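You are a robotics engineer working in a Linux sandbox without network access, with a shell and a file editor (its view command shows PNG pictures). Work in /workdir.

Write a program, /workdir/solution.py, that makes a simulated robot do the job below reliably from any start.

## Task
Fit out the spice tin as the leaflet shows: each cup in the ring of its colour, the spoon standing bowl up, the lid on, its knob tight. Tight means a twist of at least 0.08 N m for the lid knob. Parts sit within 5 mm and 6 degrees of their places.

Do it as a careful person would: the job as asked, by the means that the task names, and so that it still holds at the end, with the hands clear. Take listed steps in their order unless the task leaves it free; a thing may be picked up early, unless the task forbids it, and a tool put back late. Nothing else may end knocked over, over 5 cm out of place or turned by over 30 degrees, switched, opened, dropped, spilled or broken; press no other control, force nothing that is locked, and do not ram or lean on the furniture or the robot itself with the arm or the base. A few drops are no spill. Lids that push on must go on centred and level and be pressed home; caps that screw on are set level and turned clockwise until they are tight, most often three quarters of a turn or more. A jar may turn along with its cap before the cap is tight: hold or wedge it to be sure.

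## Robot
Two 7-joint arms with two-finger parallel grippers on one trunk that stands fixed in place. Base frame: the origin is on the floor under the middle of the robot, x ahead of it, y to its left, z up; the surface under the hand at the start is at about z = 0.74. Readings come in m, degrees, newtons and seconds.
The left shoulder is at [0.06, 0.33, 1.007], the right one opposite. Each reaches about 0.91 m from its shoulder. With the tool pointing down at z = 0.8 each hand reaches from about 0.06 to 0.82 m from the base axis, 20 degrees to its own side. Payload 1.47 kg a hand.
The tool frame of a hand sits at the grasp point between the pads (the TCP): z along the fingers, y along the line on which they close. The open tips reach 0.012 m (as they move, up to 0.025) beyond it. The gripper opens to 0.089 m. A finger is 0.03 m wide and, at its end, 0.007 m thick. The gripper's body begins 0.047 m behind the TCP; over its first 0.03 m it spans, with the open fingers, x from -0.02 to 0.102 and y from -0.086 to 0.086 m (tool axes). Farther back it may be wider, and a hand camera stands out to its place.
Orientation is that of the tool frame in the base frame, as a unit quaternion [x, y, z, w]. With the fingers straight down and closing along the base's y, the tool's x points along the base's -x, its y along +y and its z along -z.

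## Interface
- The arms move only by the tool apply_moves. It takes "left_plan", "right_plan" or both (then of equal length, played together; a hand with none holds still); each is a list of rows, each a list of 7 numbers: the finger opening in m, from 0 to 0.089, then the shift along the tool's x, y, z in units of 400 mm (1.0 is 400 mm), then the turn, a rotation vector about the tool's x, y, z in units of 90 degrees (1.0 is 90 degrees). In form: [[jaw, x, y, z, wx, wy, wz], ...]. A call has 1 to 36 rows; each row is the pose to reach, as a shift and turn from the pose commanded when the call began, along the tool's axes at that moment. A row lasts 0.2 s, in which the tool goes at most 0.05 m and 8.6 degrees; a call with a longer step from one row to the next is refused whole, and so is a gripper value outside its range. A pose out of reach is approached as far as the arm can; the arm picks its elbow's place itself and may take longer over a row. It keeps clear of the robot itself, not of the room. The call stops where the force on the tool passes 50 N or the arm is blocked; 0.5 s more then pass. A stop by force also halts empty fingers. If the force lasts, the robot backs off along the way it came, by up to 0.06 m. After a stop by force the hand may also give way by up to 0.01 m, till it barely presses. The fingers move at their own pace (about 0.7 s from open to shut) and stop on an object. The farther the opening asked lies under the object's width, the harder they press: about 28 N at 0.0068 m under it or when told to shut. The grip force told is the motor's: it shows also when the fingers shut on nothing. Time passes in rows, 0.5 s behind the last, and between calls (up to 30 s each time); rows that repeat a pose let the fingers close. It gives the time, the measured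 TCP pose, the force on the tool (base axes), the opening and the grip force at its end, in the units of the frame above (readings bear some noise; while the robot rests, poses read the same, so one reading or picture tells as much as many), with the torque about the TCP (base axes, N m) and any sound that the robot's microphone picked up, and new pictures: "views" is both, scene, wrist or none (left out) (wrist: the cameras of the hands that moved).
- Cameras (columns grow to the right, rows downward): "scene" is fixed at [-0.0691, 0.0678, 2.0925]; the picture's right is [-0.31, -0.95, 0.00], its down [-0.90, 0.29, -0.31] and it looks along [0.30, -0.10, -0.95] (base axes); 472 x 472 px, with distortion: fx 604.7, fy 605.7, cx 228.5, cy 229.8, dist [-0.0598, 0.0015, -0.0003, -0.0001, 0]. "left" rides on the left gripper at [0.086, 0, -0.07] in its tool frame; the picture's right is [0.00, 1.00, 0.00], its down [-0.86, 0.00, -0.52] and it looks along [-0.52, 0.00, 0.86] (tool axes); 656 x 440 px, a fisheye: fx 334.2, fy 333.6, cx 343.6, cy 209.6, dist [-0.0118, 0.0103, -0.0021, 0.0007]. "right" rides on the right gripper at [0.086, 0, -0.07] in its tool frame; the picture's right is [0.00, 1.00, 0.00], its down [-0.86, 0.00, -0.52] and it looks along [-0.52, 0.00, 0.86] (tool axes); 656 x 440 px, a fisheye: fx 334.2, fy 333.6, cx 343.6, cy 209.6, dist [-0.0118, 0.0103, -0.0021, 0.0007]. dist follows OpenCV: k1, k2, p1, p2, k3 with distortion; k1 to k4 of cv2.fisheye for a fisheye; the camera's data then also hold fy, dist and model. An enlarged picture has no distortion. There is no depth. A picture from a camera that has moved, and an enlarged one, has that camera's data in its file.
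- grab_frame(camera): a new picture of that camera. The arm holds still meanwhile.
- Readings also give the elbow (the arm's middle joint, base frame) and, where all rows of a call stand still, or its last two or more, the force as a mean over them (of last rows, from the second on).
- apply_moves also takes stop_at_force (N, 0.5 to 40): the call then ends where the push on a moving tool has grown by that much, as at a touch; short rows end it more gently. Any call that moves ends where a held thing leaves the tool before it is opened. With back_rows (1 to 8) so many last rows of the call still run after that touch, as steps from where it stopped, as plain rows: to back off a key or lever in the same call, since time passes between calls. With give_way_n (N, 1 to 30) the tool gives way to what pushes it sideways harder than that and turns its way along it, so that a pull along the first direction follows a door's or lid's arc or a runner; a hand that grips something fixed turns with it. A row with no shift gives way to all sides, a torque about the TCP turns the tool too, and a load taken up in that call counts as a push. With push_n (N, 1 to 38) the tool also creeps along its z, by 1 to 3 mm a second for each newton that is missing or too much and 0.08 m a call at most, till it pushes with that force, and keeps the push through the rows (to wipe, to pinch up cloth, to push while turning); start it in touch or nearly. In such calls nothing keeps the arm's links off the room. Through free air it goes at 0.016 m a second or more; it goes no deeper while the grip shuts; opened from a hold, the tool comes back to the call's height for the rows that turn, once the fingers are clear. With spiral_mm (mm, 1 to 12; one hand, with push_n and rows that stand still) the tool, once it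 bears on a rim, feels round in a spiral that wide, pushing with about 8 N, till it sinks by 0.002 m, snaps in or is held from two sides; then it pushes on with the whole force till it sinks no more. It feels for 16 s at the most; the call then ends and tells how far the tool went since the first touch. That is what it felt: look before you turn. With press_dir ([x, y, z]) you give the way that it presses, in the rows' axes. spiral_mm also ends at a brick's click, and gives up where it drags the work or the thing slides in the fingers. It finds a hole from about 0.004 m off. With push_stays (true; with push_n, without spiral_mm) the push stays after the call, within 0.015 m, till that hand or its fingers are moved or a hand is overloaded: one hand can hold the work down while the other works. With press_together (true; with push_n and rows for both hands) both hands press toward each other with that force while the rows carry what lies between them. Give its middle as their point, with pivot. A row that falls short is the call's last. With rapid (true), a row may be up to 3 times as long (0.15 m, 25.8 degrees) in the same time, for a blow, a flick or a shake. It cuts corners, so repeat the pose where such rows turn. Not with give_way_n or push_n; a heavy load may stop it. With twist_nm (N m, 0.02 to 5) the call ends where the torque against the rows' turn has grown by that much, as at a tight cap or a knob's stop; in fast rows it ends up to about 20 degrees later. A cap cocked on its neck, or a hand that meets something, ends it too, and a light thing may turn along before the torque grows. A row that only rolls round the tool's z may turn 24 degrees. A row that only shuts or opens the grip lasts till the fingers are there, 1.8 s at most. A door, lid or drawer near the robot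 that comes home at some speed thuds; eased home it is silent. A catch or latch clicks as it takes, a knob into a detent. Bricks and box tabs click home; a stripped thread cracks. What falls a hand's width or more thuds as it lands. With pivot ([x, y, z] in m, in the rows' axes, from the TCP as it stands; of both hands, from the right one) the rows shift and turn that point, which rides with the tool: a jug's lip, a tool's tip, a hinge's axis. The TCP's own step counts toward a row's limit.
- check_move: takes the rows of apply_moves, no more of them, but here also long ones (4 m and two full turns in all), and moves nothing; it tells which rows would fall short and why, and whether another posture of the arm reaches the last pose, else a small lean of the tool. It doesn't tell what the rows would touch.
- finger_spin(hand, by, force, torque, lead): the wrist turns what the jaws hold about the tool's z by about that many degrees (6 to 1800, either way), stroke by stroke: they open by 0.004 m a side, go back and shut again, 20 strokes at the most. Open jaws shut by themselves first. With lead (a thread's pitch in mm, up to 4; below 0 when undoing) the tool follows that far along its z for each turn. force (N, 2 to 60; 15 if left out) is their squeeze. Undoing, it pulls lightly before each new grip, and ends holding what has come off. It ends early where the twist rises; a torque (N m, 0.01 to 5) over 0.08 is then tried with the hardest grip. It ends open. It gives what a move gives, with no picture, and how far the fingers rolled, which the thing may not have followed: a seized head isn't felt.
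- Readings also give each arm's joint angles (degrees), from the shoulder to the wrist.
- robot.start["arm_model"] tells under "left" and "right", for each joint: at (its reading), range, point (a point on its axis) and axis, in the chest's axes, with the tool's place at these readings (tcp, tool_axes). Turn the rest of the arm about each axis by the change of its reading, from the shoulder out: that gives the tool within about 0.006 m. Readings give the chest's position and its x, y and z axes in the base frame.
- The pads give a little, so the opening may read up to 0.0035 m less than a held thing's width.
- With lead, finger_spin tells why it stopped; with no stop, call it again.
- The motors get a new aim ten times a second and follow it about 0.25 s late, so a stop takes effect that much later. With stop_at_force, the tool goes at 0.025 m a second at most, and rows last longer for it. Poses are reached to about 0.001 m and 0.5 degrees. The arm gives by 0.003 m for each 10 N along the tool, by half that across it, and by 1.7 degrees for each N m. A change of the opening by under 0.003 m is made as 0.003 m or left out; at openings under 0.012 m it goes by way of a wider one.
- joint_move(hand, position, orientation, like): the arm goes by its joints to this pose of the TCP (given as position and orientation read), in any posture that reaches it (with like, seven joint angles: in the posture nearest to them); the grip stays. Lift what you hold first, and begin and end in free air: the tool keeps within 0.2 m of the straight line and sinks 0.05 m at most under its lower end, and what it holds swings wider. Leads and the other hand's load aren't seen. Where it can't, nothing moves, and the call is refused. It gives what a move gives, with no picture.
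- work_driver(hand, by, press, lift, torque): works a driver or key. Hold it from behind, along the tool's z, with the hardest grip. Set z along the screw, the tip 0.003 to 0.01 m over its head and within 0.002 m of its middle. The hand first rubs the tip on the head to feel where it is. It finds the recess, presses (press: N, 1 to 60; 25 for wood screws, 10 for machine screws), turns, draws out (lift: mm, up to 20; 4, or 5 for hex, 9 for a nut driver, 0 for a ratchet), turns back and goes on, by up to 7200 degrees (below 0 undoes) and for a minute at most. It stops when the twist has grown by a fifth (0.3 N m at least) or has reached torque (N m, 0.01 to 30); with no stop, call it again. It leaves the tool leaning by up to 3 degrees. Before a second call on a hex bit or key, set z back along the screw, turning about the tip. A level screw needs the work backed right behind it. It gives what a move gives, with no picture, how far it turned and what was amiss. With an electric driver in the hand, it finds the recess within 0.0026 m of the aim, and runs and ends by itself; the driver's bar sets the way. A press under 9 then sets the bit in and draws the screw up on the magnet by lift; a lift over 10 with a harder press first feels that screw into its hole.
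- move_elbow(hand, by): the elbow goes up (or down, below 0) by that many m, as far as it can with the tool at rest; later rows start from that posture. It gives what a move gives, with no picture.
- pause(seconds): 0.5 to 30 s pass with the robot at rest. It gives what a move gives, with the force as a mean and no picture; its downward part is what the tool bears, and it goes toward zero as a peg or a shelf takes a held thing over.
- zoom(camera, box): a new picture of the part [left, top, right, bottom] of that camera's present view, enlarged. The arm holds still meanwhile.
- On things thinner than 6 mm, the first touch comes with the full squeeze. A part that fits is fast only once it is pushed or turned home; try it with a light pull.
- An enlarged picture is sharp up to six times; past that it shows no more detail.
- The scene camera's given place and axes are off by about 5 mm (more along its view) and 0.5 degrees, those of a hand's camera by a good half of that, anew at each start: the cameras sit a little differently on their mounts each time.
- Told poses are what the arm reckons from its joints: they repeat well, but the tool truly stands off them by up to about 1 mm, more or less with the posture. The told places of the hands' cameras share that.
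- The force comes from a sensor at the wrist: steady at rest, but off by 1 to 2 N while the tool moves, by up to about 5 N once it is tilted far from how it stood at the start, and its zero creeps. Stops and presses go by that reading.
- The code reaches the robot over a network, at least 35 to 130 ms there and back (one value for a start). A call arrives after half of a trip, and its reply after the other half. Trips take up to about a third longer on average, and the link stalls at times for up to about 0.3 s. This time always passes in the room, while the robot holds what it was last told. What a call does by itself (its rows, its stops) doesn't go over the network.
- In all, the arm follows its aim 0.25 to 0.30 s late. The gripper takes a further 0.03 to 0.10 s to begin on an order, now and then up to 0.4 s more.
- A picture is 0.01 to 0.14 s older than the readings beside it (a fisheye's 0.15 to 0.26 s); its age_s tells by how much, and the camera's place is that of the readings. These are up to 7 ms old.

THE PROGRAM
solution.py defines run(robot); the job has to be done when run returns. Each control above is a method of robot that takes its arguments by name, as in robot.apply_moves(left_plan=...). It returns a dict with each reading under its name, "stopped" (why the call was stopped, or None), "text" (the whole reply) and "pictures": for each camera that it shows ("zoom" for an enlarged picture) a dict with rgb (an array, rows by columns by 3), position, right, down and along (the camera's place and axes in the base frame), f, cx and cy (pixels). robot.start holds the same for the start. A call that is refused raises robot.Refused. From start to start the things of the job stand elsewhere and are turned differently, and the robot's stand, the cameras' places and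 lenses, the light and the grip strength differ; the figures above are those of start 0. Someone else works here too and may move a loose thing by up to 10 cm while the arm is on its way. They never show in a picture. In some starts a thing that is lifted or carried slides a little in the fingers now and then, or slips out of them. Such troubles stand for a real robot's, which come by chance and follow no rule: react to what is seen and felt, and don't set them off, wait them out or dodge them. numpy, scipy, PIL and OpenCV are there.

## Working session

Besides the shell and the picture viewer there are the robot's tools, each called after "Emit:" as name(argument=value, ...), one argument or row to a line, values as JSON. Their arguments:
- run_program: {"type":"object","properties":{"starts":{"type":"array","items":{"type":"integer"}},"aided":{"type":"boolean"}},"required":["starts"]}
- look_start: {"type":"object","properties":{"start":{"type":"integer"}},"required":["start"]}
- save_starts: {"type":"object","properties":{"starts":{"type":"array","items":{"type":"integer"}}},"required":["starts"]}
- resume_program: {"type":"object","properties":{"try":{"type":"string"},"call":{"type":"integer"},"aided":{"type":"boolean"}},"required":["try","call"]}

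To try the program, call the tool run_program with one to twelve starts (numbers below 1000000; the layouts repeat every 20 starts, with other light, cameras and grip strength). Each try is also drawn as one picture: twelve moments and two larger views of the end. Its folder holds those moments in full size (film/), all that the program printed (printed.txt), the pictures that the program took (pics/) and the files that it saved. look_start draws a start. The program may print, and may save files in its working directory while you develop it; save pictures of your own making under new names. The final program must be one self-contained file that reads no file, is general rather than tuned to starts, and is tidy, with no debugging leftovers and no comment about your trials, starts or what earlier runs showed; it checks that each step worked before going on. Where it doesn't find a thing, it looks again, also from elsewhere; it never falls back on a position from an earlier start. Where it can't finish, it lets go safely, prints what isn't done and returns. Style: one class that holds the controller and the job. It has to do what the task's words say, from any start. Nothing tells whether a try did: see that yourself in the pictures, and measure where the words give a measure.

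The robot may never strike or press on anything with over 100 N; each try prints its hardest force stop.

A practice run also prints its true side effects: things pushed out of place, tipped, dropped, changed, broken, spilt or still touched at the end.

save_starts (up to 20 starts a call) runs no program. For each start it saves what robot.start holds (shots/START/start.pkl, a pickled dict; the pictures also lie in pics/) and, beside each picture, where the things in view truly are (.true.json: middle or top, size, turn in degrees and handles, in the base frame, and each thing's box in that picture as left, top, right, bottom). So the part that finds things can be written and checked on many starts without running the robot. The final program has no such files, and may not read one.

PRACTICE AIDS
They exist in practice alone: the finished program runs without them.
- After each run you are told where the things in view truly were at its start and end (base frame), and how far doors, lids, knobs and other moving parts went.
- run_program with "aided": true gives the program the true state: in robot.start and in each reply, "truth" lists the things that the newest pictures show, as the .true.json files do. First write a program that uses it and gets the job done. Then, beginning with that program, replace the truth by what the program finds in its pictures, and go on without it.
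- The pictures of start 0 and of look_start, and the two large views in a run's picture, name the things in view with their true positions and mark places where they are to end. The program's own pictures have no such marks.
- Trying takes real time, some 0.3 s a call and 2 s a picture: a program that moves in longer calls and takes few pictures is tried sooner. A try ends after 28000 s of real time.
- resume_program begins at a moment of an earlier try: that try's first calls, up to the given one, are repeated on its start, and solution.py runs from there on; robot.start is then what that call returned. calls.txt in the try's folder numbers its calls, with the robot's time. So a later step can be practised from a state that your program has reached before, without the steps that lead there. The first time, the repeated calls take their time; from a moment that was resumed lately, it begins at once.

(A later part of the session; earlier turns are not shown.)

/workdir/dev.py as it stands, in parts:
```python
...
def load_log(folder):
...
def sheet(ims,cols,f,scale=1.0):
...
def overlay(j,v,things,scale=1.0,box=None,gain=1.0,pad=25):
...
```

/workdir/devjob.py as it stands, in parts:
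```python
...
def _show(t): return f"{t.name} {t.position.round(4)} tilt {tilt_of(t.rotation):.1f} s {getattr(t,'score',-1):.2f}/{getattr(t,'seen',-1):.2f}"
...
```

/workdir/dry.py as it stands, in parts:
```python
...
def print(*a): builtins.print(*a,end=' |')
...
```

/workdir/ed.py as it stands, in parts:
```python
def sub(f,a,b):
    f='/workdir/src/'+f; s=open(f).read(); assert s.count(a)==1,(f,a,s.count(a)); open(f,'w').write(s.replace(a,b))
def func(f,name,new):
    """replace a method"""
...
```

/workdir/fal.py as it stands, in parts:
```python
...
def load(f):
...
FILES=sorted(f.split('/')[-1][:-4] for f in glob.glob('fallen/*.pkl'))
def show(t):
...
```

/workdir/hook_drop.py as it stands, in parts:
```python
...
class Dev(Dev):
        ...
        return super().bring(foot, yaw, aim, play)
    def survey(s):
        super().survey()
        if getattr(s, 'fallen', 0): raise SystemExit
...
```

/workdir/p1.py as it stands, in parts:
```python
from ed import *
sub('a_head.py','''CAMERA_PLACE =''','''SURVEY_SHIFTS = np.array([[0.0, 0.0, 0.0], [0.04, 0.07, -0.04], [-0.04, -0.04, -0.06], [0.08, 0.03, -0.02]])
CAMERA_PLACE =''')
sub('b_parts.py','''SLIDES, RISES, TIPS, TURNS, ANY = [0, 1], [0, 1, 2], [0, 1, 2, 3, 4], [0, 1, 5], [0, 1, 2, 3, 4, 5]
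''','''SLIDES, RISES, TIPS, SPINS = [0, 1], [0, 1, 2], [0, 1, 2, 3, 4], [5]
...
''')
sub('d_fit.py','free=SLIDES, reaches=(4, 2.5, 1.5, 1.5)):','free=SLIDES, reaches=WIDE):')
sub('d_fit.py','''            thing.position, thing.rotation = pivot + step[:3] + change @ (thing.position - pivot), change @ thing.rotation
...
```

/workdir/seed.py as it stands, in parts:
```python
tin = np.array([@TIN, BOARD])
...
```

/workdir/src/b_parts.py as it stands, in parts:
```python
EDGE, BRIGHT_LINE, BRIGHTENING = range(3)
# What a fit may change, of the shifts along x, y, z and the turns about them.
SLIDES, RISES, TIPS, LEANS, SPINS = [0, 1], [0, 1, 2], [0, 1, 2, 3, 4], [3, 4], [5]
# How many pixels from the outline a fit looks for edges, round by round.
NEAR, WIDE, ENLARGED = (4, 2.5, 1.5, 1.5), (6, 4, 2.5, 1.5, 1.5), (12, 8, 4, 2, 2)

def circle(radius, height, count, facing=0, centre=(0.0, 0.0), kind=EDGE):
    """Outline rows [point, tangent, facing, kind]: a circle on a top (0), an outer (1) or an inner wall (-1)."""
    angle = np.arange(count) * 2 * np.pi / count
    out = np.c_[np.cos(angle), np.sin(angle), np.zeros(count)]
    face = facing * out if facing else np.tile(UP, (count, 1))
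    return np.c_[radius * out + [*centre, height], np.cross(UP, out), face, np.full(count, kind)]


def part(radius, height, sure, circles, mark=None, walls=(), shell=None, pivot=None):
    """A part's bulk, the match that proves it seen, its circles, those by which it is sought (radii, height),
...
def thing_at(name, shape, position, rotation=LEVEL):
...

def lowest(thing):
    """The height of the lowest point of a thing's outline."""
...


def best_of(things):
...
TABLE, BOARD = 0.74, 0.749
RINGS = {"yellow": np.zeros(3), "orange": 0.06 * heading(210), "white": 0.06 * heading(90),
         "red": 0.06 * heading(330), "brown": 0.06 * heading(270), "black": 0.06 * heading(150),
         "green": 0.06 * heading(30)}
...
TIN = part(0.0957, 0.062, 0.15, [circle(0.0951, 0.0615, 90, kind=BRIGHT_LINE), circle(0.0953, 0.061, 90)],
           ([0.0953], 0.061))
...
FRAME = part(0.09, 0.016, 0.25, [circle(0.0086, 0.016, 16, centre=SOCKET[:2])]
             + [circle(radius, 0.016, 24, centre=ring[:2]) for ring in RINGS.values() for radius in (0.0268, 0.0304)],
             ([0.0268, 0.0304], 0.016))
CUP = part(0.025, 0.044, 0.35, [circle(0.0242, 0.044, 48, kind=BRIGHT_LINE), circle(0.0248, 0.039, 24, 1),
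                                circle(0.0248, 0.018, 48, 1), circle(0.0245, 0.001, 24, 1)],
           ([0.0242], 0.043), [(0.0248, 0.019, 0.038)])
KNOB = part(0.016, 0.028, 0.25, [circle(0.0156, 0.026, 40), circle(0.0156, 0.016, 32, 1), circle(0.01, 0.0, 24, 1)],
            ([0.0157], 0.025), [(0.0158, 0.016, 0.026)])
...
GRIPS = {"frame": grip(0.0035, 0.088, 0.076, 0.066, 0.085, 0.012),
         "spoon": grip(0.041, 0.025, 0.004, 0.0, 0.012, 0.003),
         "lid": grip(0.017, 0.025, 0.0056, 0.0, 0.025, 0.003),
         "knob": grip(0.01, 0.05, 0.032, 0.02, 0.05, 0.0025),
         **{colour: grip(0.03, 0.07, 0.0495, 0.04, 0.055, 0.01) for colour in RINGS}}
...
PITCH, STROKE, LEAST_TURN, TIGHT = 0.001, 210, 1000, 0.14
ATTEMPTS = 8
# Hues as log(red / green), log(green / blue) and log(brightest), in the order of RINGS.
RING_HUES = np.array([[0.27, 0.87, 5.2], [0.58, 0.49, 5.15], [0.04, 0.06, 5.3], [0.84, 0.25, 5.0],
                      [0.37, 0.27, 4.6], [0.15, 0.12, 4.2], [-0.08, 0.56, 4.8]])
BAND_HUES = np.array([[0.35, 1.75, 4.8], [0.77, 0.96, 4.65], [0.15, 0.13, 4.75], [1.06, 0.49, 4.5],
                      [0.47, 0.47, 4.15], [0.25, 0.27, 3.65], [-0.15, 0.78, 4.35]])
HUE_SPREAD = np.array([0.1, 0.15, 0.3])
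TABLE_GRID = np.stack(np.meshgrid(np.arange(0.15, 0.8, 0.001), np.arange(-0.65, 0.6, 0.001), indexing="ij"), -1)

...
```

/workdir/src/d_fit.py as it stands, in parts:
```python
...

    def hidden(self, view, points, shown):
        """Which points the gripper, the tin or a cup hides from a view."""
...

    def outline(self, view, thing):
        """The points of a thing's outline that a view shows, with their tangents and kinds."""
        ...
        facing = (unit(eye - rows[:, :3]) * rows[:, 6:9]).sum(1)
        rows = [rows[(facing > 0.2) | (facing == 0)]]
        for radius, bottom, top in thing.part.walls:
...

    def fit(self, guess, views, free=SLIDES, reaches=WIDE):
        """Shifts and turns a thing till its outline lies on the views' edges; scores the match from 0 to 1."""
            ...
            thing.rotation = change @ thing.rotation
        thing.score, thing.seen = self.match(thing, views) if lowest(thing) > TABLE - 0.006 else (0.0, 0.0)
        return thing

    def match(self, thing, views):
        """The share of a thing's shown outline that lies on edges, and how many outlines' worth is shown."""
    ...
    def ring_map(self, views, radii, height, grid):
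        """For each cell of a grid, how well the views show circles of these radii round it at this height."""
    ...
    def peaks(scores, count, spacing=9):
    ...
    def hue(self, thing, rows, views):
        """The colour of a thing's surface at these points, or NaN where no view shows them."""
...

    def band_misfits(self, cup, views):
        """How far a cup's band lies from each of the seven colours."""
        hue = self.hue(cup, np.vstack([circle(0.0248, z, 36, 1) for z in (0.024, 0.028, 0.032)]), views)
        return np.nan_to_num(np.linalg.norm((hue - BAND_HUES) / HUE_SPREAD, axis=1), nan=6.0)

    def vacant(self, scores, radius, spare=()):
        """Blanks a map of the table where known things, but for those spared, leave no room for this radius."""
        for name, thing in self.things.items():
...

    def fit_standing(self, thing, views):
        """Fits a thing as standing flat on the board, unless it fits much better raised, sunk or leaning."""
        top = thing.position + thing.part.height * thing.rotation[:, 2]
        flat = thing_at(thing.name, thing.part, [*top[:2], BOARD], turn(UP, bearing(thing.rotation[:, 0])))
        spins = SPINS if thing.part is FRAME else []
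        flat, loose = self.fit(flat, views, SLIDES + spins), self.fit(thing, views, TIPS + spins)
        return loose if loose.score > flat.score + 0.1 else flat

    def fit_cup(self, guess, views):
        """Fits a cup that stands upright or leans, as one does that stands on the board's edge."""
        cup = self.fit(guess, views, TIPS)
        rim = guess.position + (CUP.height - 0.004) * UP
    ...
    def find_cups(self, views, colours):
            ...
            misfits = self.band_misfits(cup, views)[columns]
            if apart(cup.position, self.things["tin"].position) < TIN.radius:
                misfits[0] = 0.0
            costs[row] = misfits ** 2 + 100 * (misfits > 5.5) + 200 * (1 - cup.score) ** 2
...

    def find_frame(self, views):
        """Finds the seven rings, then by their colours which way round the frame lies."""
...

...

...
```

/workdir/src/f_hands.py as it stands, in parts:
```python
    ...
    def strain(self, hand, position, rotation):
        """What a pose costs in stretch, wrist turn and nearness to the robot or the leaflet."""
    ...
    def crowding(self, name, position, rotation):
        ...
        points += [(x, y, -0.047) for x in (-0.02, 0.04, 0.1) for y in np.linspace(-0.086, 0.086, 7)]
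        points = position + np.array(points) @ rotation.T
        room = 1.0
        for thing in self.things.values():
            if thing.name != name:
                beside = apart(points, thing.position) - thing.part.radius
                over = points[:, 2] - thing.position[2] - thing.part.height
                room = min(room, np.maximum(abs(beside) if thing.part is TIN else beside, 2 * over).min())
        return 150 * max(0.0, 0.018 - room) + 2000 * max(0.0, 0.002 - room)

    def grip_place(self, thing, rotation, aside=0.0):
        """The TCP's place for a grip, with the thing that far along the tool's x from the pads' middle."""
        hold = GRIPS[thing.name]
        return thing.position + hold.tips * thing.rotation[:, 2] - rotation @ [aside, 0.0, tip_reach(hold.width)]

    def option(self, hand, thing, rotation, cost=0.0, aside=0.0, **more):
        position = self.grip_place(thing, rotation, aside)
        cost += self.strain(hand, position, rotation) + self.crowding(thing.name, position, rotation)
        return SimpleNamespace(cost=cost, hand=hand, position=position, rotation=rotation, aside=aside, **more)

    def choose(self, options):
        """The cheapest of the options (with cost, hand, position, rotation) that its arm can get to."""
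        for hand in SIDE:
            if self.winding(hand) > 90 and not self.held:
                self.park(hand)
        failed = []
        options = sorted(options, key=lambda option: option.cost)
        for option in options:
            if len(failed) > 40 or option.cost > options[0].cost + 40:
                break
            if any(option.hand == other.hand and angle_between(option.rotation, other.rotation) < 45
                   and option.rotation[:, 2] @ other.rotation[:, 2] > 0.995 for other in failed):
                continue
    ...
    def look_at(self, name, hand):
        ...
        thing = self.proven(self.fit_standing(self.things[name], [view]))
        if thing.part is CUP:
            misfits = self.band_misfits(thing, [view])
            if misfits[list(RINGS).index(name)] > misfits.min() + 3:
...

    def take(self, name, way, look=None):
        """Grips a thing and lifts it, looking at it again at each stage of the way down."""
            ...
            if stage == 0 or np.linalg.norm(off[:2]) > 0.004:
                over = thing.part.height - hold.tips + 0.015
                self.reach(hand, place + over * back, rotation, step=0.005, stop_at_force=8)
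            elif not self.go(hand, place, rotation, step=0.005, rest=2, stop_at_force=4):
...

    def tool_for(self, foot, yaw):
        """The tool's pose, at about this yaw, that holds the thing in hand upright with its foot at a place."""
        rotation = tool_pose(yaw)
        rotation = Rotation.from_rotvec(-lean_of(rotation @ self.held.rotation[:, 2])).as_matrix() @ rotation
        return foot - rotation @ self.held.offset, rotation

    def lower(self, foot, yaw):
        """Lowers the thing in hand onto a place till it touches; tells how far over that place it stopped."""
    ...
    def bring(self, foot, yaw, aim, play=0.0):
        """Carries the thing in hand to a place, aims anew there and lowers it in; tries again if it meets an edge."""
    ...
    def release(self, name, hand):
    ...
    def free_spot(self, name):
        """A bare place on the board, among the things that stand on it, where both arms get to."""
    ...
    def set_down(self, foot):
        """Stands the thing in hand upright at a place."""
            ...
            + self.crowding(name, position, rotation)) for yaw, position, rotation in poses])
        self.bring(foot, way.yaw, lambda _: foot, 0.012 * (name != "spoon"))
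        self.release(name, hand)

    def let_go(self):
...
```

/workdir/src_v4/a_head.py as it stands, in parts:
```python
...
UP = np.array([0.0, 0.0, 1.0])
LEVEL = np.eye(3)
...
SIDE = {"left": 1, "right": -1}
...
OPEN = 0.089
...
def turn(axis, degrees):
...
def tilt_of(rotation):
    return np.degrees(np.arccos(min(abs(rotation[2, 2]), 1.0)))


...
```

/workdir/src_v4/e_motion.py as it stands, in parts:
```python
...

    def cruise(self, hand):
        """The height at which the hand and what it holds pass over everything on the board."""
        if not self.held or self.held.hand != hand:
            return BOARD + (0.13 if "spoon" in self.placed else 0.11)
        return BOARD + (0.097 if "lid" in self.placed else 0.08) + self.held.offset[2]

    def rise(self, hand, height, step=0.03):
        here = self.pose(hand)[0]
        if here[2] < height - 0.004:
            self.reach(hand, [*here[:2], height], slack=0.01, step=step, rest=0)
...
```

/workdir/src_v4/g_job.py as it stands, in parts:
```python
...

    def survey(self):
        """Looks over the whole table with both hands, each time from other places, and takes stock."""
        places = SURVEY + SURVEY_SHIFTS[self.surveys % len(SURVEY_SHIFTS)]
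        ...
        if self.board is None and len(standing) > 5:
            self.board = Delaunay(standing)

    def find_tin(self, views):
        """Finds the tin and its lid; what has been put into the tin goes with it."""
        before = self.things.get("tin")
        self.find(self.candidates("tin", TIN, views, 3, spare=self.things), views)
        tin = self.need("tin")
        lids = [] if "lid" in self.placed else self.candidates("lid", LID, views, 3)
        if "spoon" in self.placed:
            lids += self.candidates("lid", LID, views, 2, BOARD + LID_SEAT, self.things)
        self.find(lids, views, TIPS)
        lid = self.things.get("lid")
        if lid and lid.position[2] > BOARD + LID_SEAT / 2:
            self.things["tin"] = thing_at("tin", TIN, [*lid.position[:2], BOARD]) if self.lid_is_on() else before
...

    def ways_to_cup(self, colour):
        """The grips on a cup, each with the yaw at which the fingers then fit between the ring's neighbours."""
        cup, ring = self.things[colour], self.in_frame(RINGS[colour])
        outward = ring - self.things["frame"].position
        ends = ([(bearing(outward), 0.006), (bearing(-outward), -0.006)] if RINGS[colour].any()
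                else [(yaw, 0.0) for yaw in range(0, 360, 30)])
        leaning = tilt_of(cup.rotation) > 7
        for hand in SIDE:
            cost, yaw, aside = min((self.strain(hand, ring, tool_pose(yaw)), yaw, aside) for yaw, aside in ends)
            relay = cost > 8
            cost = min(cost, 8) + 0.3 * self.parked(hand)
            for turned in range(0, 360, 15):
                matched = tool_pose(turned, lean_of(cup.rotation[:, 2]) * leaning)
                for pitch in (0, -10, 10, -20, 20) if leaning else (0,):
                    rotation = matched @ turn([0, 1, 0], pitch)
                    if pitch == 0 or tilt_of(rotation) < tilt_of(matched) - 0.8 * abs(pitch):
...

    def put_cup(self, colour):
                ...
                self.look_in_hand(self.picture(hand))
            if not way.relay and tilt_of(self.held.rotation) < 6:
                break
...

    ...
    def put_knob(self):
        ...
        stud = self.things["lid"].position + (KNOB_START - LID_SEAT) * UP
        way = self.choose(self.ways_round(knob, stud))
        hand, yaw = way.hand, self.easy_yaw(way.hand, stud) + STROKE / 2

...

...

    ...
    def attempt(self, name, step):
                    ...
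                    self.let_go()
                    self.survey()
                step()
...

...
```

```bash
cd /workdir && python3 - <<'E'
from ed import *
import re
sub('b_parts.py','''def circle(radius, height, count, facing=0, centre=(0.0, 0.0), kind=EDGE):
    """Outline rows [point, tangent, facing, kind]: a circle on a top (0), an outer (1) or an inner wall (-1)."""''','''def circle(radius, height, count, facing=TOP, centre=(0.0, 0.0), kind=EDGE):
    """Outline rows [point, tangent, facing, kind] of a circle round a part's axis."""''')
sub('b_parts.py','''    face = facing * out if facing else np.tile(UP, (count, 1))
    return np.c_[radius * out + [*centre, height], np.cross(UP, out), face, np.full(count, kind)]''','''    return np.c_[radius * out + [*centre, height], np.cross(UP, out), facing[0] * out + facing[1] * UP,
                 np.full(count, kind)]''')
sub('b_parts.py','''EDGE, BRIGHT_LINE, BRIGHTENING = range(3)
''','''EDGE, BRIGHT_LINE, BRIGHTENING = range(3)
# Which way a circle of a part's outline faces: outward and upward.
TOP, WALL, FLANK, BOTTOM = (0, 1), (1, 0), (0.6, -0.8), (0, -1)
''')
for f in ('b_parts.py','d_fit.py'):
    p='/workdir/src/'+f; s=open(p).read(); s=re.sub(r'(circle\([^()]*, \d+), 1\)',r'\1, WALL)',s); open(p,'w').write(s)
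sub('d_fit.py','rows = [rows[(facing > 0.2) | (facing == 0)]]','rows = [rows[facing > 0.2]]')
sub('b_parts.py','''circle(0.0248, 0.018, 48, WALL), circle(0.0245, 0.001, 24, WALL)],''','''circle(0.0248, 0.018, 48, WALL), circle(0.0245, 0.001, 24, WALL),
                                circle(0.0248, 0.044, 24, FLANK), circle(0.0245, 0.0, 24, BOTTOM)],''')
sub('b_parts.py','SLIDES, RISES, TIPS, LEANS, SPINS =','SLIDES, RISES, TIPS, LEANS, SPINS =')
E
grep -n "WALL" src/*.py | cut -c1-160
cat > t31.py <<'E'
from fal import *
POST=[LEVEL,turn([1,0,0],180)]+[turn(heading(d),t) for t in (35,65,95,130) for d in range(0,360,30)]
def search(j,name,shape,views):
    fits=[]
    for h,count,spare in ((.035,12,['tin','frame']),(.075,3,j.things)):
        scores=j.vacant(j.ring_map(views,shape.radius*np.array([.88,1,1.12]),BOARD+h,TABLE_GRID),shape.radius,spare)
        for cell in j.peaks(scores,count,15):
            mid=np.r_[TABLE_GRID[cell],BOARD+h-.005]
            near=[v for v in views if not j.hidden(v,mid[None]+shape.radius*UP,name)[0]]
            near=sorted(near,key=lambda v:apart(v.position,mid))[:3]
            rough=[j.fit(thing_at(name,shape,mid-shape.height/2*R[:,2],R),near,TIPS+SPINS,(8,5,3)) for R in POST]
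            fits+=[j.fit(t,views,TIPS+SPINS) for t in sorted(rough,key=lambda t:-t.score)[:3]]
    return sorted(fits,key=lambda t:-t.score)
from multiprocessing import Pool
def one(f):
    cv2.setNumThreads(1)
    j,vs,name,t=load(f); j.find_tin(vs); j.find_loose_parts(vs); c=np.array(t['centre']); j.things.pop(name,None)
    t0=time.time(); F=search(j,name,CUP,vs); out=[f"{f} {name} {c.tolist()} {t['tilt']} {time.time()-t0:.0f}s"]; seen=[]
    for x in F:
        m=x.position+x.rotation[:,2]*.022
        if any(np.linalg.norm(m-a)<.005 and b@x.rotation[:,2]>.95 for a,b in seen): continue
        seen.append((m,x.rotation[:,2])); out.append(f"     {'*' if np.linalg.norm(m-c)<.005 else ' '} {show(x)} band {j.band_misfits(x,vs)[list(RINGS).index(name)]:.1f}")
        if len(seen)>3: break
    return '\n'.join(out)
print('\n'.join(Pool(4).map(one,sys.argv[1:] or FILES)))
E
nproc; OMP_NUM_THREADS=1 python3 t31.py
```

```text
src/b_parts.py:3:TOP, WALL, FLANK, BOTTOM = (0, 1), (1, 0), (0.6, -0.8), (0, -1)
src/b_parts.py:56:CUP = part(0.025, 0.044, 0.35, [circle(0.0242, 0.044, 48, kind=BRIGHT_LINE), circle(0.0248, 0.039, 24, WALL),
src/b_parts.py:57:                                circle(0.0248, 0.018, 48, WALL), circle(0.0245, 0.001, 24, WALL),
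src/b_parts.py:60:KNOB = part(0.016, 0.028, 0.25, [circle(0.0156, 0.026, 40), circle(0.0156, 0.016, 32, WALL), circle(0.01, 0.0, 24, WALL)],
src/b_parts.py:65:HOLDER = part(0.012, 0.014, 0.25, [circle(0.012, 0.014, 36), circle(0.0038, 0.014, 16), circle(0.012, 0.0, 24, WALL)],
src/d_fit.py:124:        hue = self.hue(cup, np.vstack([circle(0.0248, z, 36, WALL) for z in (0.024, 0.028, 0.032)]), views)
2
024_240_1 black [0.405, -0.028, 0.785] 82 38s
       [0.401, -0.028, 0.77] tilt 97 dir 176 s 0.46/1.1 band 4.8
       [0.643, -0.191, 0.773] tilt 24 dir 165 s 0.43/1.4 band 4.6
       [0.691, -0.005, 0.771] tilt 33 dir 153 s 0.42/1.6 band 4.8
     * [0.407, -0.028, 0.787] tilt 77 dir -4 s 0.42/1.1 band 3.3
024_240_2 black [0.405, -0.028, 0.785] 82 36s
       [0.654, -0.197, 0.772] tilt 51 dir 156 s 0.55/1.9 band 4.5
       [0.691, -0.002, 0.777] tilt 43 dir 171 s 0.44/1.7 band 5.0
       [0.638, -0.193, 0.779] tilt 45 dir 135 s 0.43/2.1 band 5.1
     * [0.406, -0.029, 0.785] tilt 83 dir -5 s 0.42/1.8 band 3.2
024_240_3 black [0.405, -0.028, 0.785] 82 39s
     * [0.408, -0.03, 0.785] tilt 77 dir -3 s 0.49/1.5 band 3.4
       [0.642, -0.194, 0.785] tilt 42 dir 138 s 0.47/1.3 band 5.3
       [0.644, -0.193, 0.78] tilt 15 dir 130 s 0.43/1.7 band 5.2
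       [0.65, -0.195, 0.77] tilt 31 dir 158 s 0.40/1.5 band 4.5
025_300 yellow [0.354, -0.129, 0.774] 89 37s
     * [0.354, -0.128, 0.776] tilt 89 dir 121 s 0.50/0.9 band 3.3
       [0.504, -0.091, 0.77] tilt 166 dir -8 s 0.46/1.3 band 7.7
     * [0.355, -0.131, 0.775] tilt 98 dir -60 s 0.45/0.9 band 11.6
       [0.643, -0.192, 0.772] tilt 24 dir 162 s 0.44/1.4 band 11.4
025_301 red [0.504, -0.128, 0.785] 95 36s
     * [0.504, -0.128, 0.783] tilt 92 dir 132 s 0.53/1.2 band 2.9
       [0.509, -0.133, 0.786] tilt 83 dir -47 s 0.49/1.5 band 10.1
       [0.548, -0.219, 0.77] tilt 137 dir -32 s 0.33/1.1 band 6.0
       [0.548, -0.22, 0.768] tilt 44 dir 145 s 0.32/1.2 band 7.7
025_302 brown [0.559, -0.218, 0.783] 63 35s
       [0.778, -0.249, 0.77] tilt 35 dir 153 s 0.50/1.7 band 5.7
       [0.771, -0.243, 0.778] tilt 38 dir 157 s 0.43/1.6 band 5.7
       [0.774, -0.064, 0.774] tilt 57 dir 144 s 0.42/1.3 band 5.7
       [0.781, -0.065, 0.768] tilt 44 dir 139 s 0.41/1.4 band 6.0
025_305 brown [0.178, -0.177, 0.757] 90 36s
       [0.406, -0.128, 0.767] tilt 164 dir -122 s 0.46/1.0 band 6.0
       [0.63, -0.292, 0.777] tilt 29 dir 158 s 0.45/1.4 band 6.0
       [0.454, -0.22, 0.766] tilt 165 dir -63 s 0.37/0.8 band 4.8
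       [0.624, -0.101, 0.79] tilt 38 dir 146 s 0.35/1.5 band 5.8
025_306 orange [0.406, -0.042, 0.783] 33 39s
     * [0.405, -0.042, 0.783] tilt 32 dir -59 s 0.73/1.9 band 1.7
       [0.649, -0.162, 0.782] tilt 42 dir 147 s 0.51/1.3 band 6.0
       [0.646, -0.157, 0.775] tilt 19 dir 175 s 0.46/1.6 band 9.6
       [0.508, -0.04, 0.78] tilt 179 dir 2 s 0.44/1.5 band 10.0
025_307 yellow [0.456, -0.211, 0.771] 180 36s
     * [0.456, -0.211, 0.769] tilt 176 dir -167 s 0.57/1.3 band 2.7
       [0.55, -0.079, 0.766] tilt 162 dir -4 s 0.43/0.7 band 6.0
       [0.82, -0.291, 0.783] tilt 40 dir -176 s 0.43/1.6 band 11.3
       [0.607, -0.107, 0.767] tilt 147 dir 1 s 0.42/1.5 band 4.9
025_308_1 red [0.506, -0.011, 0.818] 7 35s
     * [0.507, -0.011, 0.817] tilt 8 dir 119 s 0.75/1.2 band 2.1
     * [0.506, -0.011, 0.815] tilt 174 dir -117 s 0.56/1.0 band 6.7
       [0.696, 0.028, 0.768] tilt 54 dir -175 s 0.53/1.5 band 10.2
       [0.725, 0.237, 0.771] tilt 43 dir -157 s 0.47/1.9 band 10.7
025_308_2 red [0.506, -0.011, 0.818] 7 34s
     * [0.507, -0.011, 0.817] tilt 8 dir 120 s 0.76/2.9 band 2.2
       [0.694, 0.023, 0.774] tilt 60 dir 178 s 0.50/1.7 band 10.2
       [0.675, 0.024, 0.78] tilt 33 dir 156 s 0.42/1.9 band 10.6
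       [0.699, 0.223, 0.785] tilt 30 dir -129 s 0.39/2.2 band 10.0
025_308_3 red [0.506, -0.011, 0.818] 7 32s
     * [0.507, -0.011, 0.817] tilt 9 dir 121 s 0.72/1.6 band 2.2
       [0.683, 0.028, 0.776] tilt 39 dir -176 s 0.55/1.7 band 6.0
     * [0.505, -0.009, 0.816] tilt 173 dir -128 s 0.48/1.3 band 7.2
       [0.558, -0.038, 0.764] tilt 21 dir -139 s 0.44/1.7 band 10.7
```

```bash
cd /workdir && cat > t32.py <<'E'
from fal import *
G={'024_240_3':(82,-4),'025_300':(90,121),'025_301':(95,132),'025_302':(63,-25),'025_307':(180,0)}
ims=[]
for f,(tilt,d) in G.items():
    j,vs,name,t=load(f); c=np.array(t['centre']); R=turn(heading(d+90),tilt)
    x=j.fit(thing_at(name,CUP,c-.022*R[:,2],R),vs,TIPS+SPINS); print(f,c.tolist(),show(x),[round(j.match(x,[v])[0],2) for v in vs if len(j.outline(v,x)[0])>20], j.hue(x,np.vstack([circle(0.0248, z, 36, WALL) for z in (0.024, 0.028, 0.032)]),vs)-BAND_HUES[list(RINGS).index(name)])
    for v in sorted(vs,key=lambda v:-len(j.outline(v,x)[0]))[:3]: ims.append(overlay(j,v,[x],5,260,1.3,25))
sheet(ims,5,'v.png')
E
python3 t32.py
```

```text
024_240_3 [0.405, -0.028, 0.785] [0.407, -0.03, 0.785] tilt 78 dir -3 s 0.48/1.4 [np.float32(0.54), np.float32(0.44), np.float32(0.39), np.float32(0.43)] [-0.28 -0.29  0.07]
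025_300 [0.354, -0.129, 0.774] [0.354, -0.128, 0.776] tilt 89 dir 121 s 0.51/0.9 [np.float32(0.45), np.float32(0.45), np.float32(0.47)] [-0.04 -0.46  0.31]
025_301 [0.504, -0.128, 0.785] [0.504, -0.127, 0.784] tilt 91 dir 133 s 0.48/1.2 [np.float32(0.31), np.float32(0.32), np.float32(0.59), np.float32(0.55), np.float32(0.18)] [ 0.11 -0.27  0.49]
025_302 [0.559, -0.218, 0.783] [0.558, -0.216, 0.782] tilt 69 dir -7 s 0.34/0.7 [np.float32(0.32), np.float32(0.33)] [-0.09 -0.2   0.46]
025_307 [0.456, -0.211, 0.771] [0.456, -0.211, 0.77] tilt 176 dir -169 s 0.55/1.4 [np.float32(0.59), np.float32(0.43), np.float32(0.53)] [0.05 0.36 0.23]
```

View /workdir/v.png

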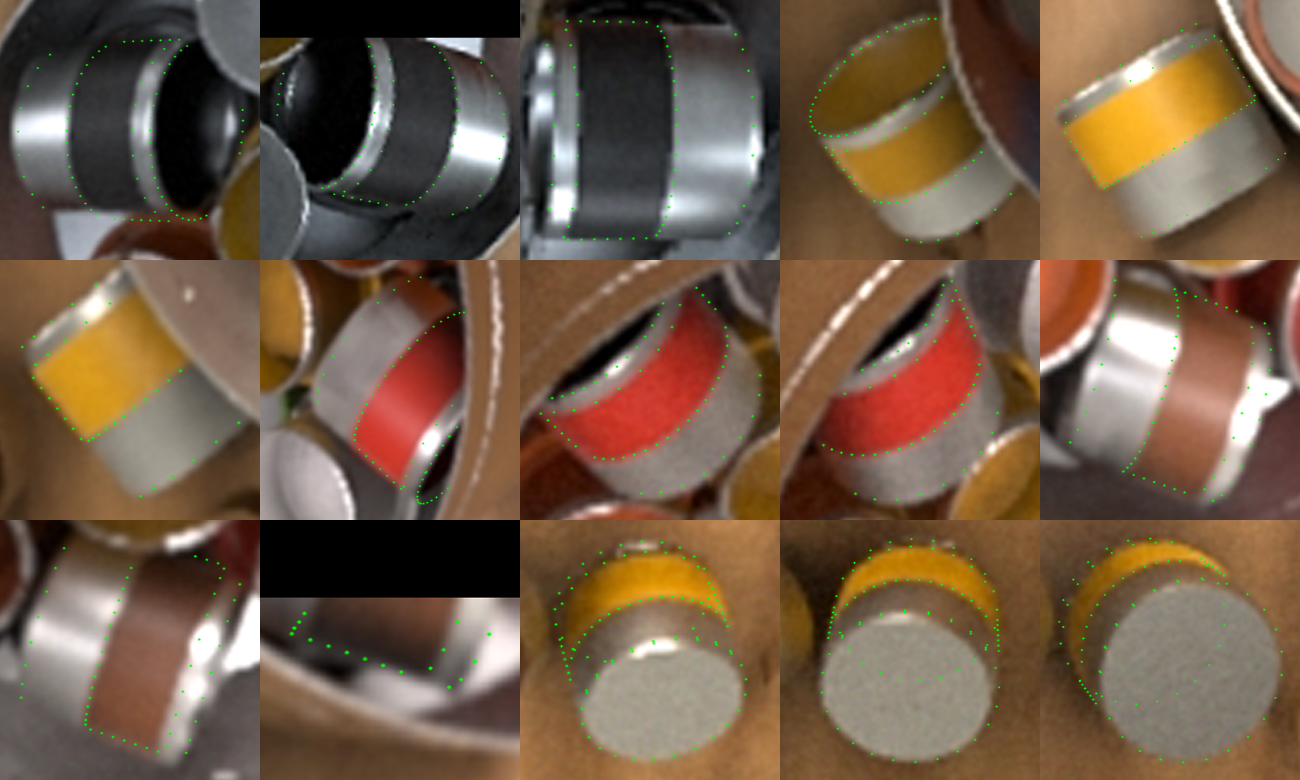

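```bash
cd /workdir && grep -n "tilt_of" src/*.py | cut -c1-170; python3 - <<'E'
from ed import *
sub('b_parts.py','TOP, WALL, FLANK, BOTTOM = (0, 1), (1, 0), (0.6, -0.8), (0, -1)','TOP, WALL, BOTTOM = (0, 1), (1, 0), (0, -1)')
sub('b_parts.py','''circle(0.0248, 0.044, 24, FLANK), circle(0.0245, 0.0, 24, BOTTOM)],''','''circle(0.0242, 0.0, 36, BOTTOM)],''')
sub('b_parts.py','''KNOB = part(0.016, 0.028, 0.25, [circle(0.0156, 0.026, 40), circle(0.0156, 0.016, 32, WALL), circle(0.01, 0.0, 24, WALL)],
            ([0.0157], 0.025), [(0.0158, 0.016, 0.026)])''','''KNOB = part(0.016, 0.028, 0.25, [circle(0.0156, 0.026, 40), circle(0.0156, 0.016, 32, WALL),
                                 circle(0.01, 0.0, 24, WALL), circle(0.01, 0.0, 24, BOTTOM),
                                 circle(0.0156, 0.016, 32, BOTTOM)],
            ([0.0157], 0.025), [(0.0158, 0.016, 0.026)])''')
sub('b_parts.py','''HOLDER = part(0.012, 0.014, 0.25, [circle(0.012, 0.014, 36), circle(0.0038, 0.014, 16), circle(0.012, 0.0, 24, WALL)],
''','''HOLDER = part(0.012, 0.014, 0.25, [circle(0.012, 0.014, 36), circle(0.0038, 0.014, 16),
                                   circle(0.012, 0.0, 24, WALL)],
''')
sub('b_parts.py','''ATTEMPTS = 8
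''','''ATTEMPTS = 8
# The tilt past which a part counts as fallen, the postures in which it is then sought, and the most that the tool
# leans to stand it up.
FALLEN = 28
POSTURES = [LEVEL, turn([1, 0, 0], 180)] + [turn(heading(direction), tilt) for tilt in (35, 65, 95, 130)
                                            for direction in range(0, 360, 30)]
MOST_LEAN = np.radians(65)
''')
sub('a_head.py','''    return np.degrees(np.arccos(min(abs(rotation[2, 2]), 1.0)))''','''    return np.degrees(np.arccos(np.clip(rotation[2, 2], -1, 1)))''')
sub('d_fit.py','''        thing.score, thing.seen = self.match(thing, views) if lowest(thing) > TABLE - 0.006 else (0.0, 0.0)
''','''        floor = BOARD if self.in_tin(thing.position) else TABLE
        thing.score, thing.seen = self.match(thing, views) if lowest(thing) > floor - 0.006 else (0.0, 0.0)
''')
sub('d_fit.py','''    def hidden(self, view, points, shown):''','''    def in_tin(self, position):
        return "tin" in self.things and apart(position, self.things["tin"].position) < TIN.radius

    def hidden(self, view, points, shown):''')
sub('d_fit.py','''            if apart(cup.position, self.things["tin"].position) < TIN.radius:
''','''            if self.in_tin(cup.position):
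''')
func('d_fit.py','band_misfits','''
    def band_misfits(self, cup, views):
        """How far a cup's band lies from each of the seven colours; a fallen cup's is lit from above like a ring."""
        hue = self.hue(cup, np.vstack([circle(0.0248, z, 36, WALL) for z in (0.024, 0.028, 0.032)]), views)
        hues = [BAND_HUES, (BAND_HUES + RING_HUES) / 2, RING_HUES][:3 if tilt_of(cup.rotation) > FALLEN else 1]
        return np.nan_to_num(np.linalg.norm((hue - np.array(hues)) / HUE_SPREAD, axis=2).min(axis=0), nan=6.0)
''')
func('d_fit.py','fit_standing','''
    def fit_standing(self, thing, views):
        """Fits a thing as standing flat on the board, unless it has fallen or fits much better raised or leaning."""
        if tilt_of(thing.rotation) > FALLEN:
            return self.fit(thing, views, TIPS + SPINS)
        top = thing.position + thing.part.height * thing.rotation[:, 2]
        flat = thing_at(thing.name, thing.part, [*top[:2], BOARD], turn(UP, bearing(thing.rotation[:, 0])))
        spins = SPINS if thing.part is FRAME else []
        flat, loose = self.fit(flat, views, SLIDES + spins), self.fit(thing, views, TIPS + spins)
        return loose if loose.score > flat.score + 0.1 else flat
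''')
sub('d_fit.py','''    def find_frame(self, views):''','''    def fit_fallen(self, name, shape, middle, views):
        """The best fits of a part round a point, from all the postures that it may have fallen into."""
        shown = [view for view in views if not self.hidden(view, middle[None] + shape.radius * UP, name)[0]]
        near = sorted(shown, key=lambda view: np.linalg.norm(view.position - middle))[:3]
        rough = [self.fit(thing_at(name, shape, middle - shape.height / 2 * posture[:, 2], posture), near,
                          TIPS + SPINS, (8, 5, 3)) for posture in POSTURES]
        return [self.fit(thing, views, TIPS + SPINS) for thing in sorted(rough, key=lambda thing: -thing.score)[:4]]

    def find_fallen(self, name, shape, views):
        """Seeks a cup or the knob in any posture, on the table, in the tin or on top of other things."""
        self.things.pop(name, None)
        fits = []
        for height, count, spare in ((1.4 * shape.radius, 10, ["tin", "frame"]), (0.075, 3, self.things)):
            scores = self.ring_map(views, shape.radius * np.array([0.88, 1.0, 1.12]), BOARD + height, TABLE_GRID)
            scores[TABLE_GRID[..., 0] > self.things["tin"].position[0] + 0.14] = 0
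            for cell in self.peaks(self.vacant(scores, shape.radius, spare), count, 15):
                fits += self.fit_fallen(name, shape, np.r_[TABLE_GRID[cell], BOARD + height - 0.005], views)
        for thing in fits:
            if shape is CUP:
                thing.score -= 0.04 * self.band_misfits(thing, views)[list(RINGS).index(name)]
        found = best_of(thing for thing in fits if all(
            np.linalg.norm(middle_of(thing) - middle_of(other)) > 0.025
            for other in self.things.values() if other.part is CUP))
        if found and found.score > 0.25:
            self.things[name] = found

    def find_frame(self, views):''')
sub('b_parts.py','''def lowest(thing):''','''def middle_of(thing):
    return thing.position + thing.part.height / 2 * thing.rotation[:, 2]


def lowest(thing):''')

# motion
func('e_motion.py','cruise','''
    def cruise(self, hand):
        """The height at which the hand and what it holds pass over everything on the board."""
        if not self.held or self.held.hand != hand:
            tops = [middle_of(thing)[2] + thing.part.height / 2 + 0.045 for thing in self.things.values()]
            return max([BOARD + (0.13 if "spoon" in self.placed else 0.11), *tops])
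        hang = self.held.offset[2] + 0.025 * (1 + self.held.rotation[2, 2])
        return BOARD + (0.097 if "lid" in self.placed else 0.08) + hang
''')
sub('f_hands.py','''        points = position + np.array(points) @ rotation.T
''','''        points += [(-0.05, y, z) for y in (-0.04, 0.0, 0.04) for z in (-0.08, -0.11, -0.14, -0.17, -0.2)]
        points = position + np.array(points) @ rotation.T
''')
sub('f_hands.py','''                beside = apart(points, thing.position) - thing.part.radius
                over = points[:, 2] - thing.position[2] - thing.part.height
''','''                beside = apart(points, middle_of(thing)) - thing.part.radius
                over = points[:, 2] - middle_of(thing)[2] - thing.part.height / 2
''')
func('f_hands.py','grip_place','''
    def grip_place(self, thing, rotation, aside=0.0):
        """The TCP's place for a grip, with the thing that far along the tool's x from the pads' middle.
        Fingers that come from a thing's side reach past its axis, as far as the ground lets them."""
        hold, axis = GRIPS[thing.name], thing.rotation[:, 2]
        tips = thing.position + hold.tips * axis
        if axis @ rotation[:, 2] > -np.cos(np.radians(FALLEN)):
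            tips = middle_of(thing) + 0.007 * abs(axis @ rotation[:, 0]) * axis + 0.008 * rotation[:, 2]
            tips[2] = max(tips[2], lowest(thing) + 0.003 + 0.015 * abs(rotation[2, 0]))
        return tips - rotation @ [aside, 0.0, tip_reach(hold.width)]

    @staticmethod
    def grips_across(thing):
        """The tool's rotations for a grip on a round part: along its axis or, if it leans, pitched against that."""
        leaning = tilt_of(thing.rotation) > 7
        for turned in range(0, 360, 15):
            matched = tool_pose(turned, lean_of(thing.rotation[:, 2]) * leaning)
            for pitch in range(-20, 151, 10) if leaning else (0,):
                rotation = matched @ turn([0, 1, 0], pitch)
                if tilt_of(-rotation) < 34 and (pitch == 0 or abs(rotation[2, 1]) < 0.25):
                    yield turned, rotation, 5 * bool(pitch) + abs(pitch) / 15
''')
sub('f_hands.py','''        if thing.part is CUP:
            misfits''','''        if thing.part is CUP and tilt_of(thing.rotation) < FALLEN:
            misfits''')
sub('f_hands.py','''                over = thing.part.height - hold.tips + 0.015
''','''                over = thing.part.height - hold.tips + 0.015 + 0.025 * (1 - back @ thing.rotation[:, 2])
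''')
func('f_hands.py','tool_for','''
    def tool_for(self, foot, yaw):
        """The tool's pose, at about this yaw, that holds the thing in hand as upright as it can over a place."""
        lean = -lean_of(tool_pose(yaw) @ self.held.rotation[:, 2])
        rotation = tool_pose(yaw, unit(lean) * min(np.linalg.norm(lean), MOST_LEAN))
        return foot - rotation @ self.held.offset, rotation
''')
sub('f_hands.py','''        self.bring(foot, way.yaw, lambda _: foot, 0.012 * (name != "spoon"))
        self.release(name, hand)
''','''        self.bring(foot, way.yaw, lambda _: foot, 0.0 if name == "spoon" else 0.03)
        self.release(name, hand)
        thing = self.things[name]
        self.things[name] = thing_at(name, thing.part, [*thing.position[:2], BOARD],
                                     turn(UP, bearing(thing.rotation[:, 0])))
''')
# job
sub('g_job.py','''    def survey(self):
        """Looks over the whole table with both hands, each time from other places, and takes stock."""''','''    def survey(self, due):
        """Looks over the whole table with both hands, each time from other places, and takes stock.
        If the part that is due doesn't stand there plainly, it is sought as fallen."""''')
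sub('g_job.py','''            self.board = Delaunay(standing)
''','''            self.board = Delaunay(standing)
        shape = CUP if due in RINGS else KNOB if due == "knob" else None
        if shape and (due not in self.things or self.things[due].score < shape.sure + 0.2):
            self.find_fallen(due, shape, views + self.look_round(self.things["tin"].position))

    def look_round(self, place):
        """Three views of a place from three sides."""
        hand, views = "left" if place[1] > 0 else "right", []
        for yaw in self.easy_yaw(hand, place) + SIDE[hand] * np.array([-120, 0, 120]):
            self.travel(hand, place + 0.19 * UP, tool_pose(yaw), OPEN, 0.02)
            views.append(self.picture(hand))
        return views
''')
sub('g_job.py','self.survey()','self.survey(name)')
func('g_job.py','ways_to_cup','''
    def ways_to_cup(self, colour):
        """The grips on a cup, each with the yaw at which the fingers then fit between the ring's neighbours."""
        cup, ring = self.things[colour], self.in_frame(RINGS[colour])
        outward = ring - self.things["frame"].position
        ends = ([(bearing(outward), 0.006), (bearing(-outward), -0.006)] if RINGS[colour].any()
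                else [(yaw, 0.0) for yaw in range(0, 360, 30)])
        for hand in SIDE:
            cost, yaw, aside = min((self.strain(hand, ring, tool_pose(yaw)), yaw, aside) for yaw, aside in ends)
            relay = cost > 8
            cost = min(cost, 8) + 0.3 * self.parked(hand)
            for turned, rotation, askew in self.grips_across(cup):
                yield self.option(hand, cup, rotation, cost + askew + abs(wrap(turned - yaw)) / 400,
                                  0.0 if askew else aside, yaw=yaw, relay=relay or askew > 0)
''')
sub('g_job.py','tilt_of(self.held.rotation) < 6','tilt_of(-self.held.rotation) < 6')
sub('g_job.py','''        way = self.choose(self.ways_round(knob, stud))
''','''        if tilt_of(knob.rotation) > 10:
            self.take("knob", self.choose(self.option(hand, knob, rotation, askew) for hand in SIDE
                                          for _, rotation, askew in self.grips_across(knob)))
            self.set_down(self.free_spot("knob"))
            knob = self.things["knob"]
        way = self.choose(self.ways_round(knob, stud))
''')
E
sed -i 's/def survey(s):/def survey(s, due):/; s/super().survey()/super().survey(due)/' devjob.py hook_drop.py; cat seed.py; grep -n "tilt_of" src/*.py | cut -c1-150
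```

```text
src/a_head.py:70:def tilt_of(rotation):
src/f_hands.py:207:            upright = tilt_of(origin.rotation) < 3 and abs(origin.position[2] - BOARD) < 0.004
src/g_job.py:92:            and tilt_of(thing.rotation) < (6 if thing.part is CUP else 2.5)
src/g_job.py:128:        leaning = tilt_of(cup.rotation) > 7
src/g_job.py:137:                    if pitch == 0 or tilt_of(rotation) < tilt_of(matched) - 0.8 * abs(pitch):
src/g_job.py:150:            if not way.relay and tilt_of(self.held.origin.rotation) > 3:
src/g_job.py:153:            if not way.relay and tilt_of(self.held.rotation) < 6:
src/g_job.py:176:        return found if found.score > SPOON.sure and tilt_of(found.rotation) < 17 else None
src/g_job.py:205:        elif tilt_of(in_socket.rotation) > 4.5:
src/g_job.py:211:            if not in_socket or tilt_of(in_socket.rotation) > 4.5:
src/g_job.py:217:        lean = lean_of(thing.rotation[:, 2]) * (tilt_of(thing.rotation) > 3)
tin = np.array([@TIN, BOARD])
job.placed = ["frame", *RINGS, "spoon", "lid"][:@N]
job.things["tin"] = thing_at("tin", TIN, tin)
for name in job.placed:
    job.things[name] = (thing_at(name, FRAME, tin + IN_TIN * UP) if name == "frame" else thing_at(name, LID, tin + LID_SEAT * UP) if name == "lid"
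                        else thing_at(name, SPOON, tin + IN_TIN * UP + SOCKET) if name == "spoon" else thing_at(name, CUP, tin + IN_TIN * UP + RINGS[name]))
src/a_head.py:70:def tilt_of(rotation):
src/d_fit.py:129:        hues = [BAND_HUES, (BAND_HUES + RING_HUES) / 2, RING_HUES][:3 if tilt_of(cup.rotation) > FALLEN else 1]
src/d_fit.py:153:        if tilt_of(thing.rotation) > FALLEN:
src/f_hands.py:43:        leaning = tilt_of(thing.rotation) > 7
src/f_hands.py:48:                if tilt_of(-rotation) < 34 and (pitch == 0 or abs(rotation[2, 1]) < 0.25):
src/f_hands.py:87:        if thing.part is CUP and tilt_of(thing.rotation) < FALLEN:
src/f_hands.py:227:            upright = tilt_of(origin.rotation) < 3 and abs(origin.position[2] - BOARD) < 0.004
src/g_job.py:104:            and tilt_of(thing.rotation) < (6 if thing.part is CUP else 2.5)
src/g_job.py:156:            if not way.relay and tilt_of(self.held.origin.rotation) > 3:
src/g_job.py:159:            if not way.relay and tilt_of(-self.held.rotation) < 6:
src/g_job.py:182:        return found if found.score > SPOON.sure and tilt_of(found.rotation) < 17 else None
src/g_job.py:211:        elif tilt_of(in_socket.rotation) > 4.5:
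src/g_job.py:217:            if not in_socket or tilt_of(in_socket.rotation) > 4.5:
src/g_job.py:223:        lean = lean_of(thing.rotation[:, 2]) * (tilt_of(thing.rotation) > 3)
src/g_job.py:257:        if tilt_of(knob.rotation) > 10:
```

```bash
cd /workdir && cat >> seed.py <<'E'
job.board = Delaunay(tin[:2] + [[0, .24], [0, -.245], [-.162, -.264], [-.162, .264]])
E
cat > hook_stop.py <<'E'

class Dev(Dev):
    def attempt(s, name, step):
        return not getattr(s, 'did', 0) and not setattr(s, 'did', 1) and super().attempt(name, step)
    def find_fallen(s, name, shape, views):
        super().find_fallen(name, shape, views); t = s.things.get(name); print('fallen', t and _show(t), t and round(bearing(t.rotation[:, 2])))
E
for r in 024_start240:234 025_start300:111 025_start301:251 025_start302:203 025_start306:266 025_start307:116 025_start308:193; do d=${r%:*}; t=${r#*:}; echo $d $(grep -E "(^| )($t|$((t-1)))\.[0-9]" runs/$d/calls.txt | cut -c1-60 | tr '\n' '|'); done; HOOK=hook_stop.py python3 mk.py 6 0.456,-0.06
```

```text
024_start240 148 234.4 s apply_moves|
025_start300 58 110.7 s pause|
025_start301 139 250.6 s pause|
025_start302 127 202.8 s pause|
025_start306 144 265.5 s pause|
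025_start307 58 116.0 s pause|
025_start308 114 192.8 s pause|
```

Emit:
resume_program(
  try="024_start240",
  call=148,
  aided=true,
)

```text
start 240: the program ran to its end; ended at 1003 s after 303 calls; force stops 0; side effects: none; picture: runs/026_start240/film.png
truly, at the start (base frame, m): cup frame middle [0.456, 0.18, 0.757], turned -90.0 degrees; turmeric cup middle [0.253, -0.25, 0.771], turned 150.0 degrees; chilli cup middle [0.301, 0.078, 0.771], turned -93.0 degrees; cardamom cup middle [0.285, -0.39, 0.771], turned 126.0 degrees; salt cup middle [0.261, 0.246, 0.771], turned 64.0 degrees; peppercorn cup middle [0.277, -0.045, 0.771], turned -178.0 degrees; masala cup middle [0.282, 0.16, 0.771], turned 97.0 degrees; clove cup middle [0.276, -0.154, 0.771], turned 75.0 degrees; spice spoon middle [0.361, -0.185, 0.777], turned -90.0 degrees; spice tin lid middle [0.449, -0.317, 0.763], turned -176.0 degrees; lid knob middle [0.361, 0.068, 0.763], turned -90.0 degrees; spice tin middle [0.456, -0.06, 0.78], turned -90.0 degrees; spice board middle [0.406, -0.06, 0.751], turned -90.0 degrees; spice tin leaflet middle [0.73, -0.104, 0.873], turned -99.0 degrees; yellow napkin middle [0.576, 0.465, 0.756], its own corners [[0.616, 0.5, 0.741], [0.66, 0.397, 0.75], [0.582, 0.336, 0.741], [0.443, 0.573, 0.741]], 34% lying open
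truly, at the end (base frame, m): cup frame middle [0.455, -0.057, 0.76], turned -88.0 degrees; turmeric cup middle [0.456, -0.058, 0.774], turned 151.0 degrees; chilli cup middle [0.508, -0.086, 0.774], turned -93.0 degrees; cardamom cup middle [0.285, -0.39, 0.771], turned 126.0 degrees; salt cup middle [0.451, 0.003, 0.774], turned 66.0 degrees; peppercorn cup middle [0.401, -0.03, 0.785], turned 119.0 degrees; masala cup middle [0.404, -0.088, 0.774], turned 66.0 degrees; clove cup middle [0.457, -0.117, 0.774], turned 75.0 degrees; spice spoon middle [0.361, -0.185, 0.777], turned -90.0 degrees; spice tin lid middle [0.449, -0.317, 0.763], turned -176.0 degrees; lid knob middle [0.361, 0.068, 0.763], turned -90.0 degrees; yellow napkin middle [0.576, 0.465, 0.756], its own corners [[0.616, 0.5, 0.741], [0.66, 0.397, 0.75], [0.582, 0.336, 0.741], [0.443, 0.573, 0.741]], 34% lying open
298 fallen black [ 0.3841 -0.0252  0.7806] tilt 80.9 s 0.29/3.12 -6
332 Step 'black': the fingers met something.
395 fallen black [ 0.383  -0.0271  0.7794] tilt 78.3 s 0.36/2.35 -3
427 Step 'black': the fingers met something.
492 fallen black [ 0.3814 -0.0266  0.7833] tilt 82.7 s 0.30/2.90 -4
515 Step 'black': the fingers met something.
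578 fallen black [ 0.3834 -0.0312  0.7792] tilt 76.7 s 0.33/2.71 1
612 Step 'black': the fingers met something.
677 fallen black [ 0.3803 -0.0272  0.7825] tilt 83.0 s 0.30/3.06 -4
710 Step 'black': the fingers met something.
775 fallen black [ 0.3812 -0.0277  0.782 ] tilt 80.2 s 0.36/2.39 -2
809 Step 'black': the fingers met something.
873 fallen black [ 0.3801 -0.028   0.7829] tilt 84.6 s 0.32/2.91 -2
898 Step 'black': the fingers met something.
963 fallen black [ 0.3793 -0.027   0.7815] tilt 82.5 s 0.35/2.81 -4
998 Step 'black': the fingers met something.
1003 Not done: black, green, spoon, lid, knob
```

```bash
cd /workdir && grep -v survey runs/026_start240/dbg.txt | awk '$1<335' | cut -c1-150; python3 tl.py 026_start240 298 333 cup | cut -c1-190 | grep -v check_move; grep -c check_move runs/026_start240/calls.txt; python3 - <<'E'
from dev import *
from mont import mont
log=load_log('runs/026_start240'); ims=[]; clock=0
for n,k,o in log:
    if isinstance(o,dict):
        clock=o.get('clock',clock)
        if n=='grab_frame' and 266<clock<333: ims.append(o['pictures'][k['camera']]['rgb'])
sheet([i*1.3 for i in ims[-6:]],3,'v.png',.7)
E
```

```text
270    fit frame [ 0.4572 -0.0572  0.752 ] tilt 0.0 s 0.49/3.11
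298 fallen black [ 0.3841 -0.0252  0.7806] tilt 80.9 s 0.29/3.12 -6
322    way left 33.0 -190 True
326    fit black [ 0.3851 -0.0294  0.779 ] tilt 75.6 s 0.47/0.14
329    fit black [ 0.3815 -0.025   0.7873] tilt 86.6 s 0.54/0.14
330    fit black [ 0.382  -0.0309  0.7863] tilt 85.5 s 0.48/0.22
332 Step 'black': the fingers met something.
30 298.1 r 20  [0.4563, -0.0604, 0.9389] yaw 94 lean [ 0. -0.] F [-0.2, 0.0, -0.1] gap 0.0888 g 0.1  
31 grab_frame right 
32 320.7 r 22  [0.3025, -0.5208, 1.0418] yaw -118 lean [-0.  0.] F [0.0, 0.1, 0.1] gap 0.0888 g 0.0  
33 joint_move  
35 326.5 l 19  [0.4578, -0.0222, 0.8586] yaw 170 lean [-4. 32.] F [-2.1, -0.3, 0.6] gap 0.07 g 0.0  
36 grab_frame left 
37 329.1 l 9 {'stop_at_force': 8} [0.4384, -0.0267, 0.8287] yaw 170 lean [-4. 32.] F [-2.1, -0.3, 0.8] gap 0.07 g 0.1  
38 grab_frame left 
39 330.4 l 3 {'stop_at_force': 8} [0.4377, -0.0251, 0.8354] yaw 170 lean [-3. 32.] F [-2.2, -0.4, 0.9] gap 0.07 g 0.0  
40 grab_frame left 
41 332.3 l 11 {'stop_at_force': 4} [0.43, -0.0269, 0.8234] yaw 170 lean [-4. 32.] F [-2.1, -0.4, 0.8] gap 0.07 g 0.0 stopped in row 6 (left hand): the force on the tool changed by as much 
        -> chilli cup (0.508, -0.088, 0.774) 0 -94.0
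        -> salt cup (0.454, 0.002, 0.774) 0 66.0
        -> peppercorn cup (0.403, -0.029, 0.785) 82 119.0
15
```

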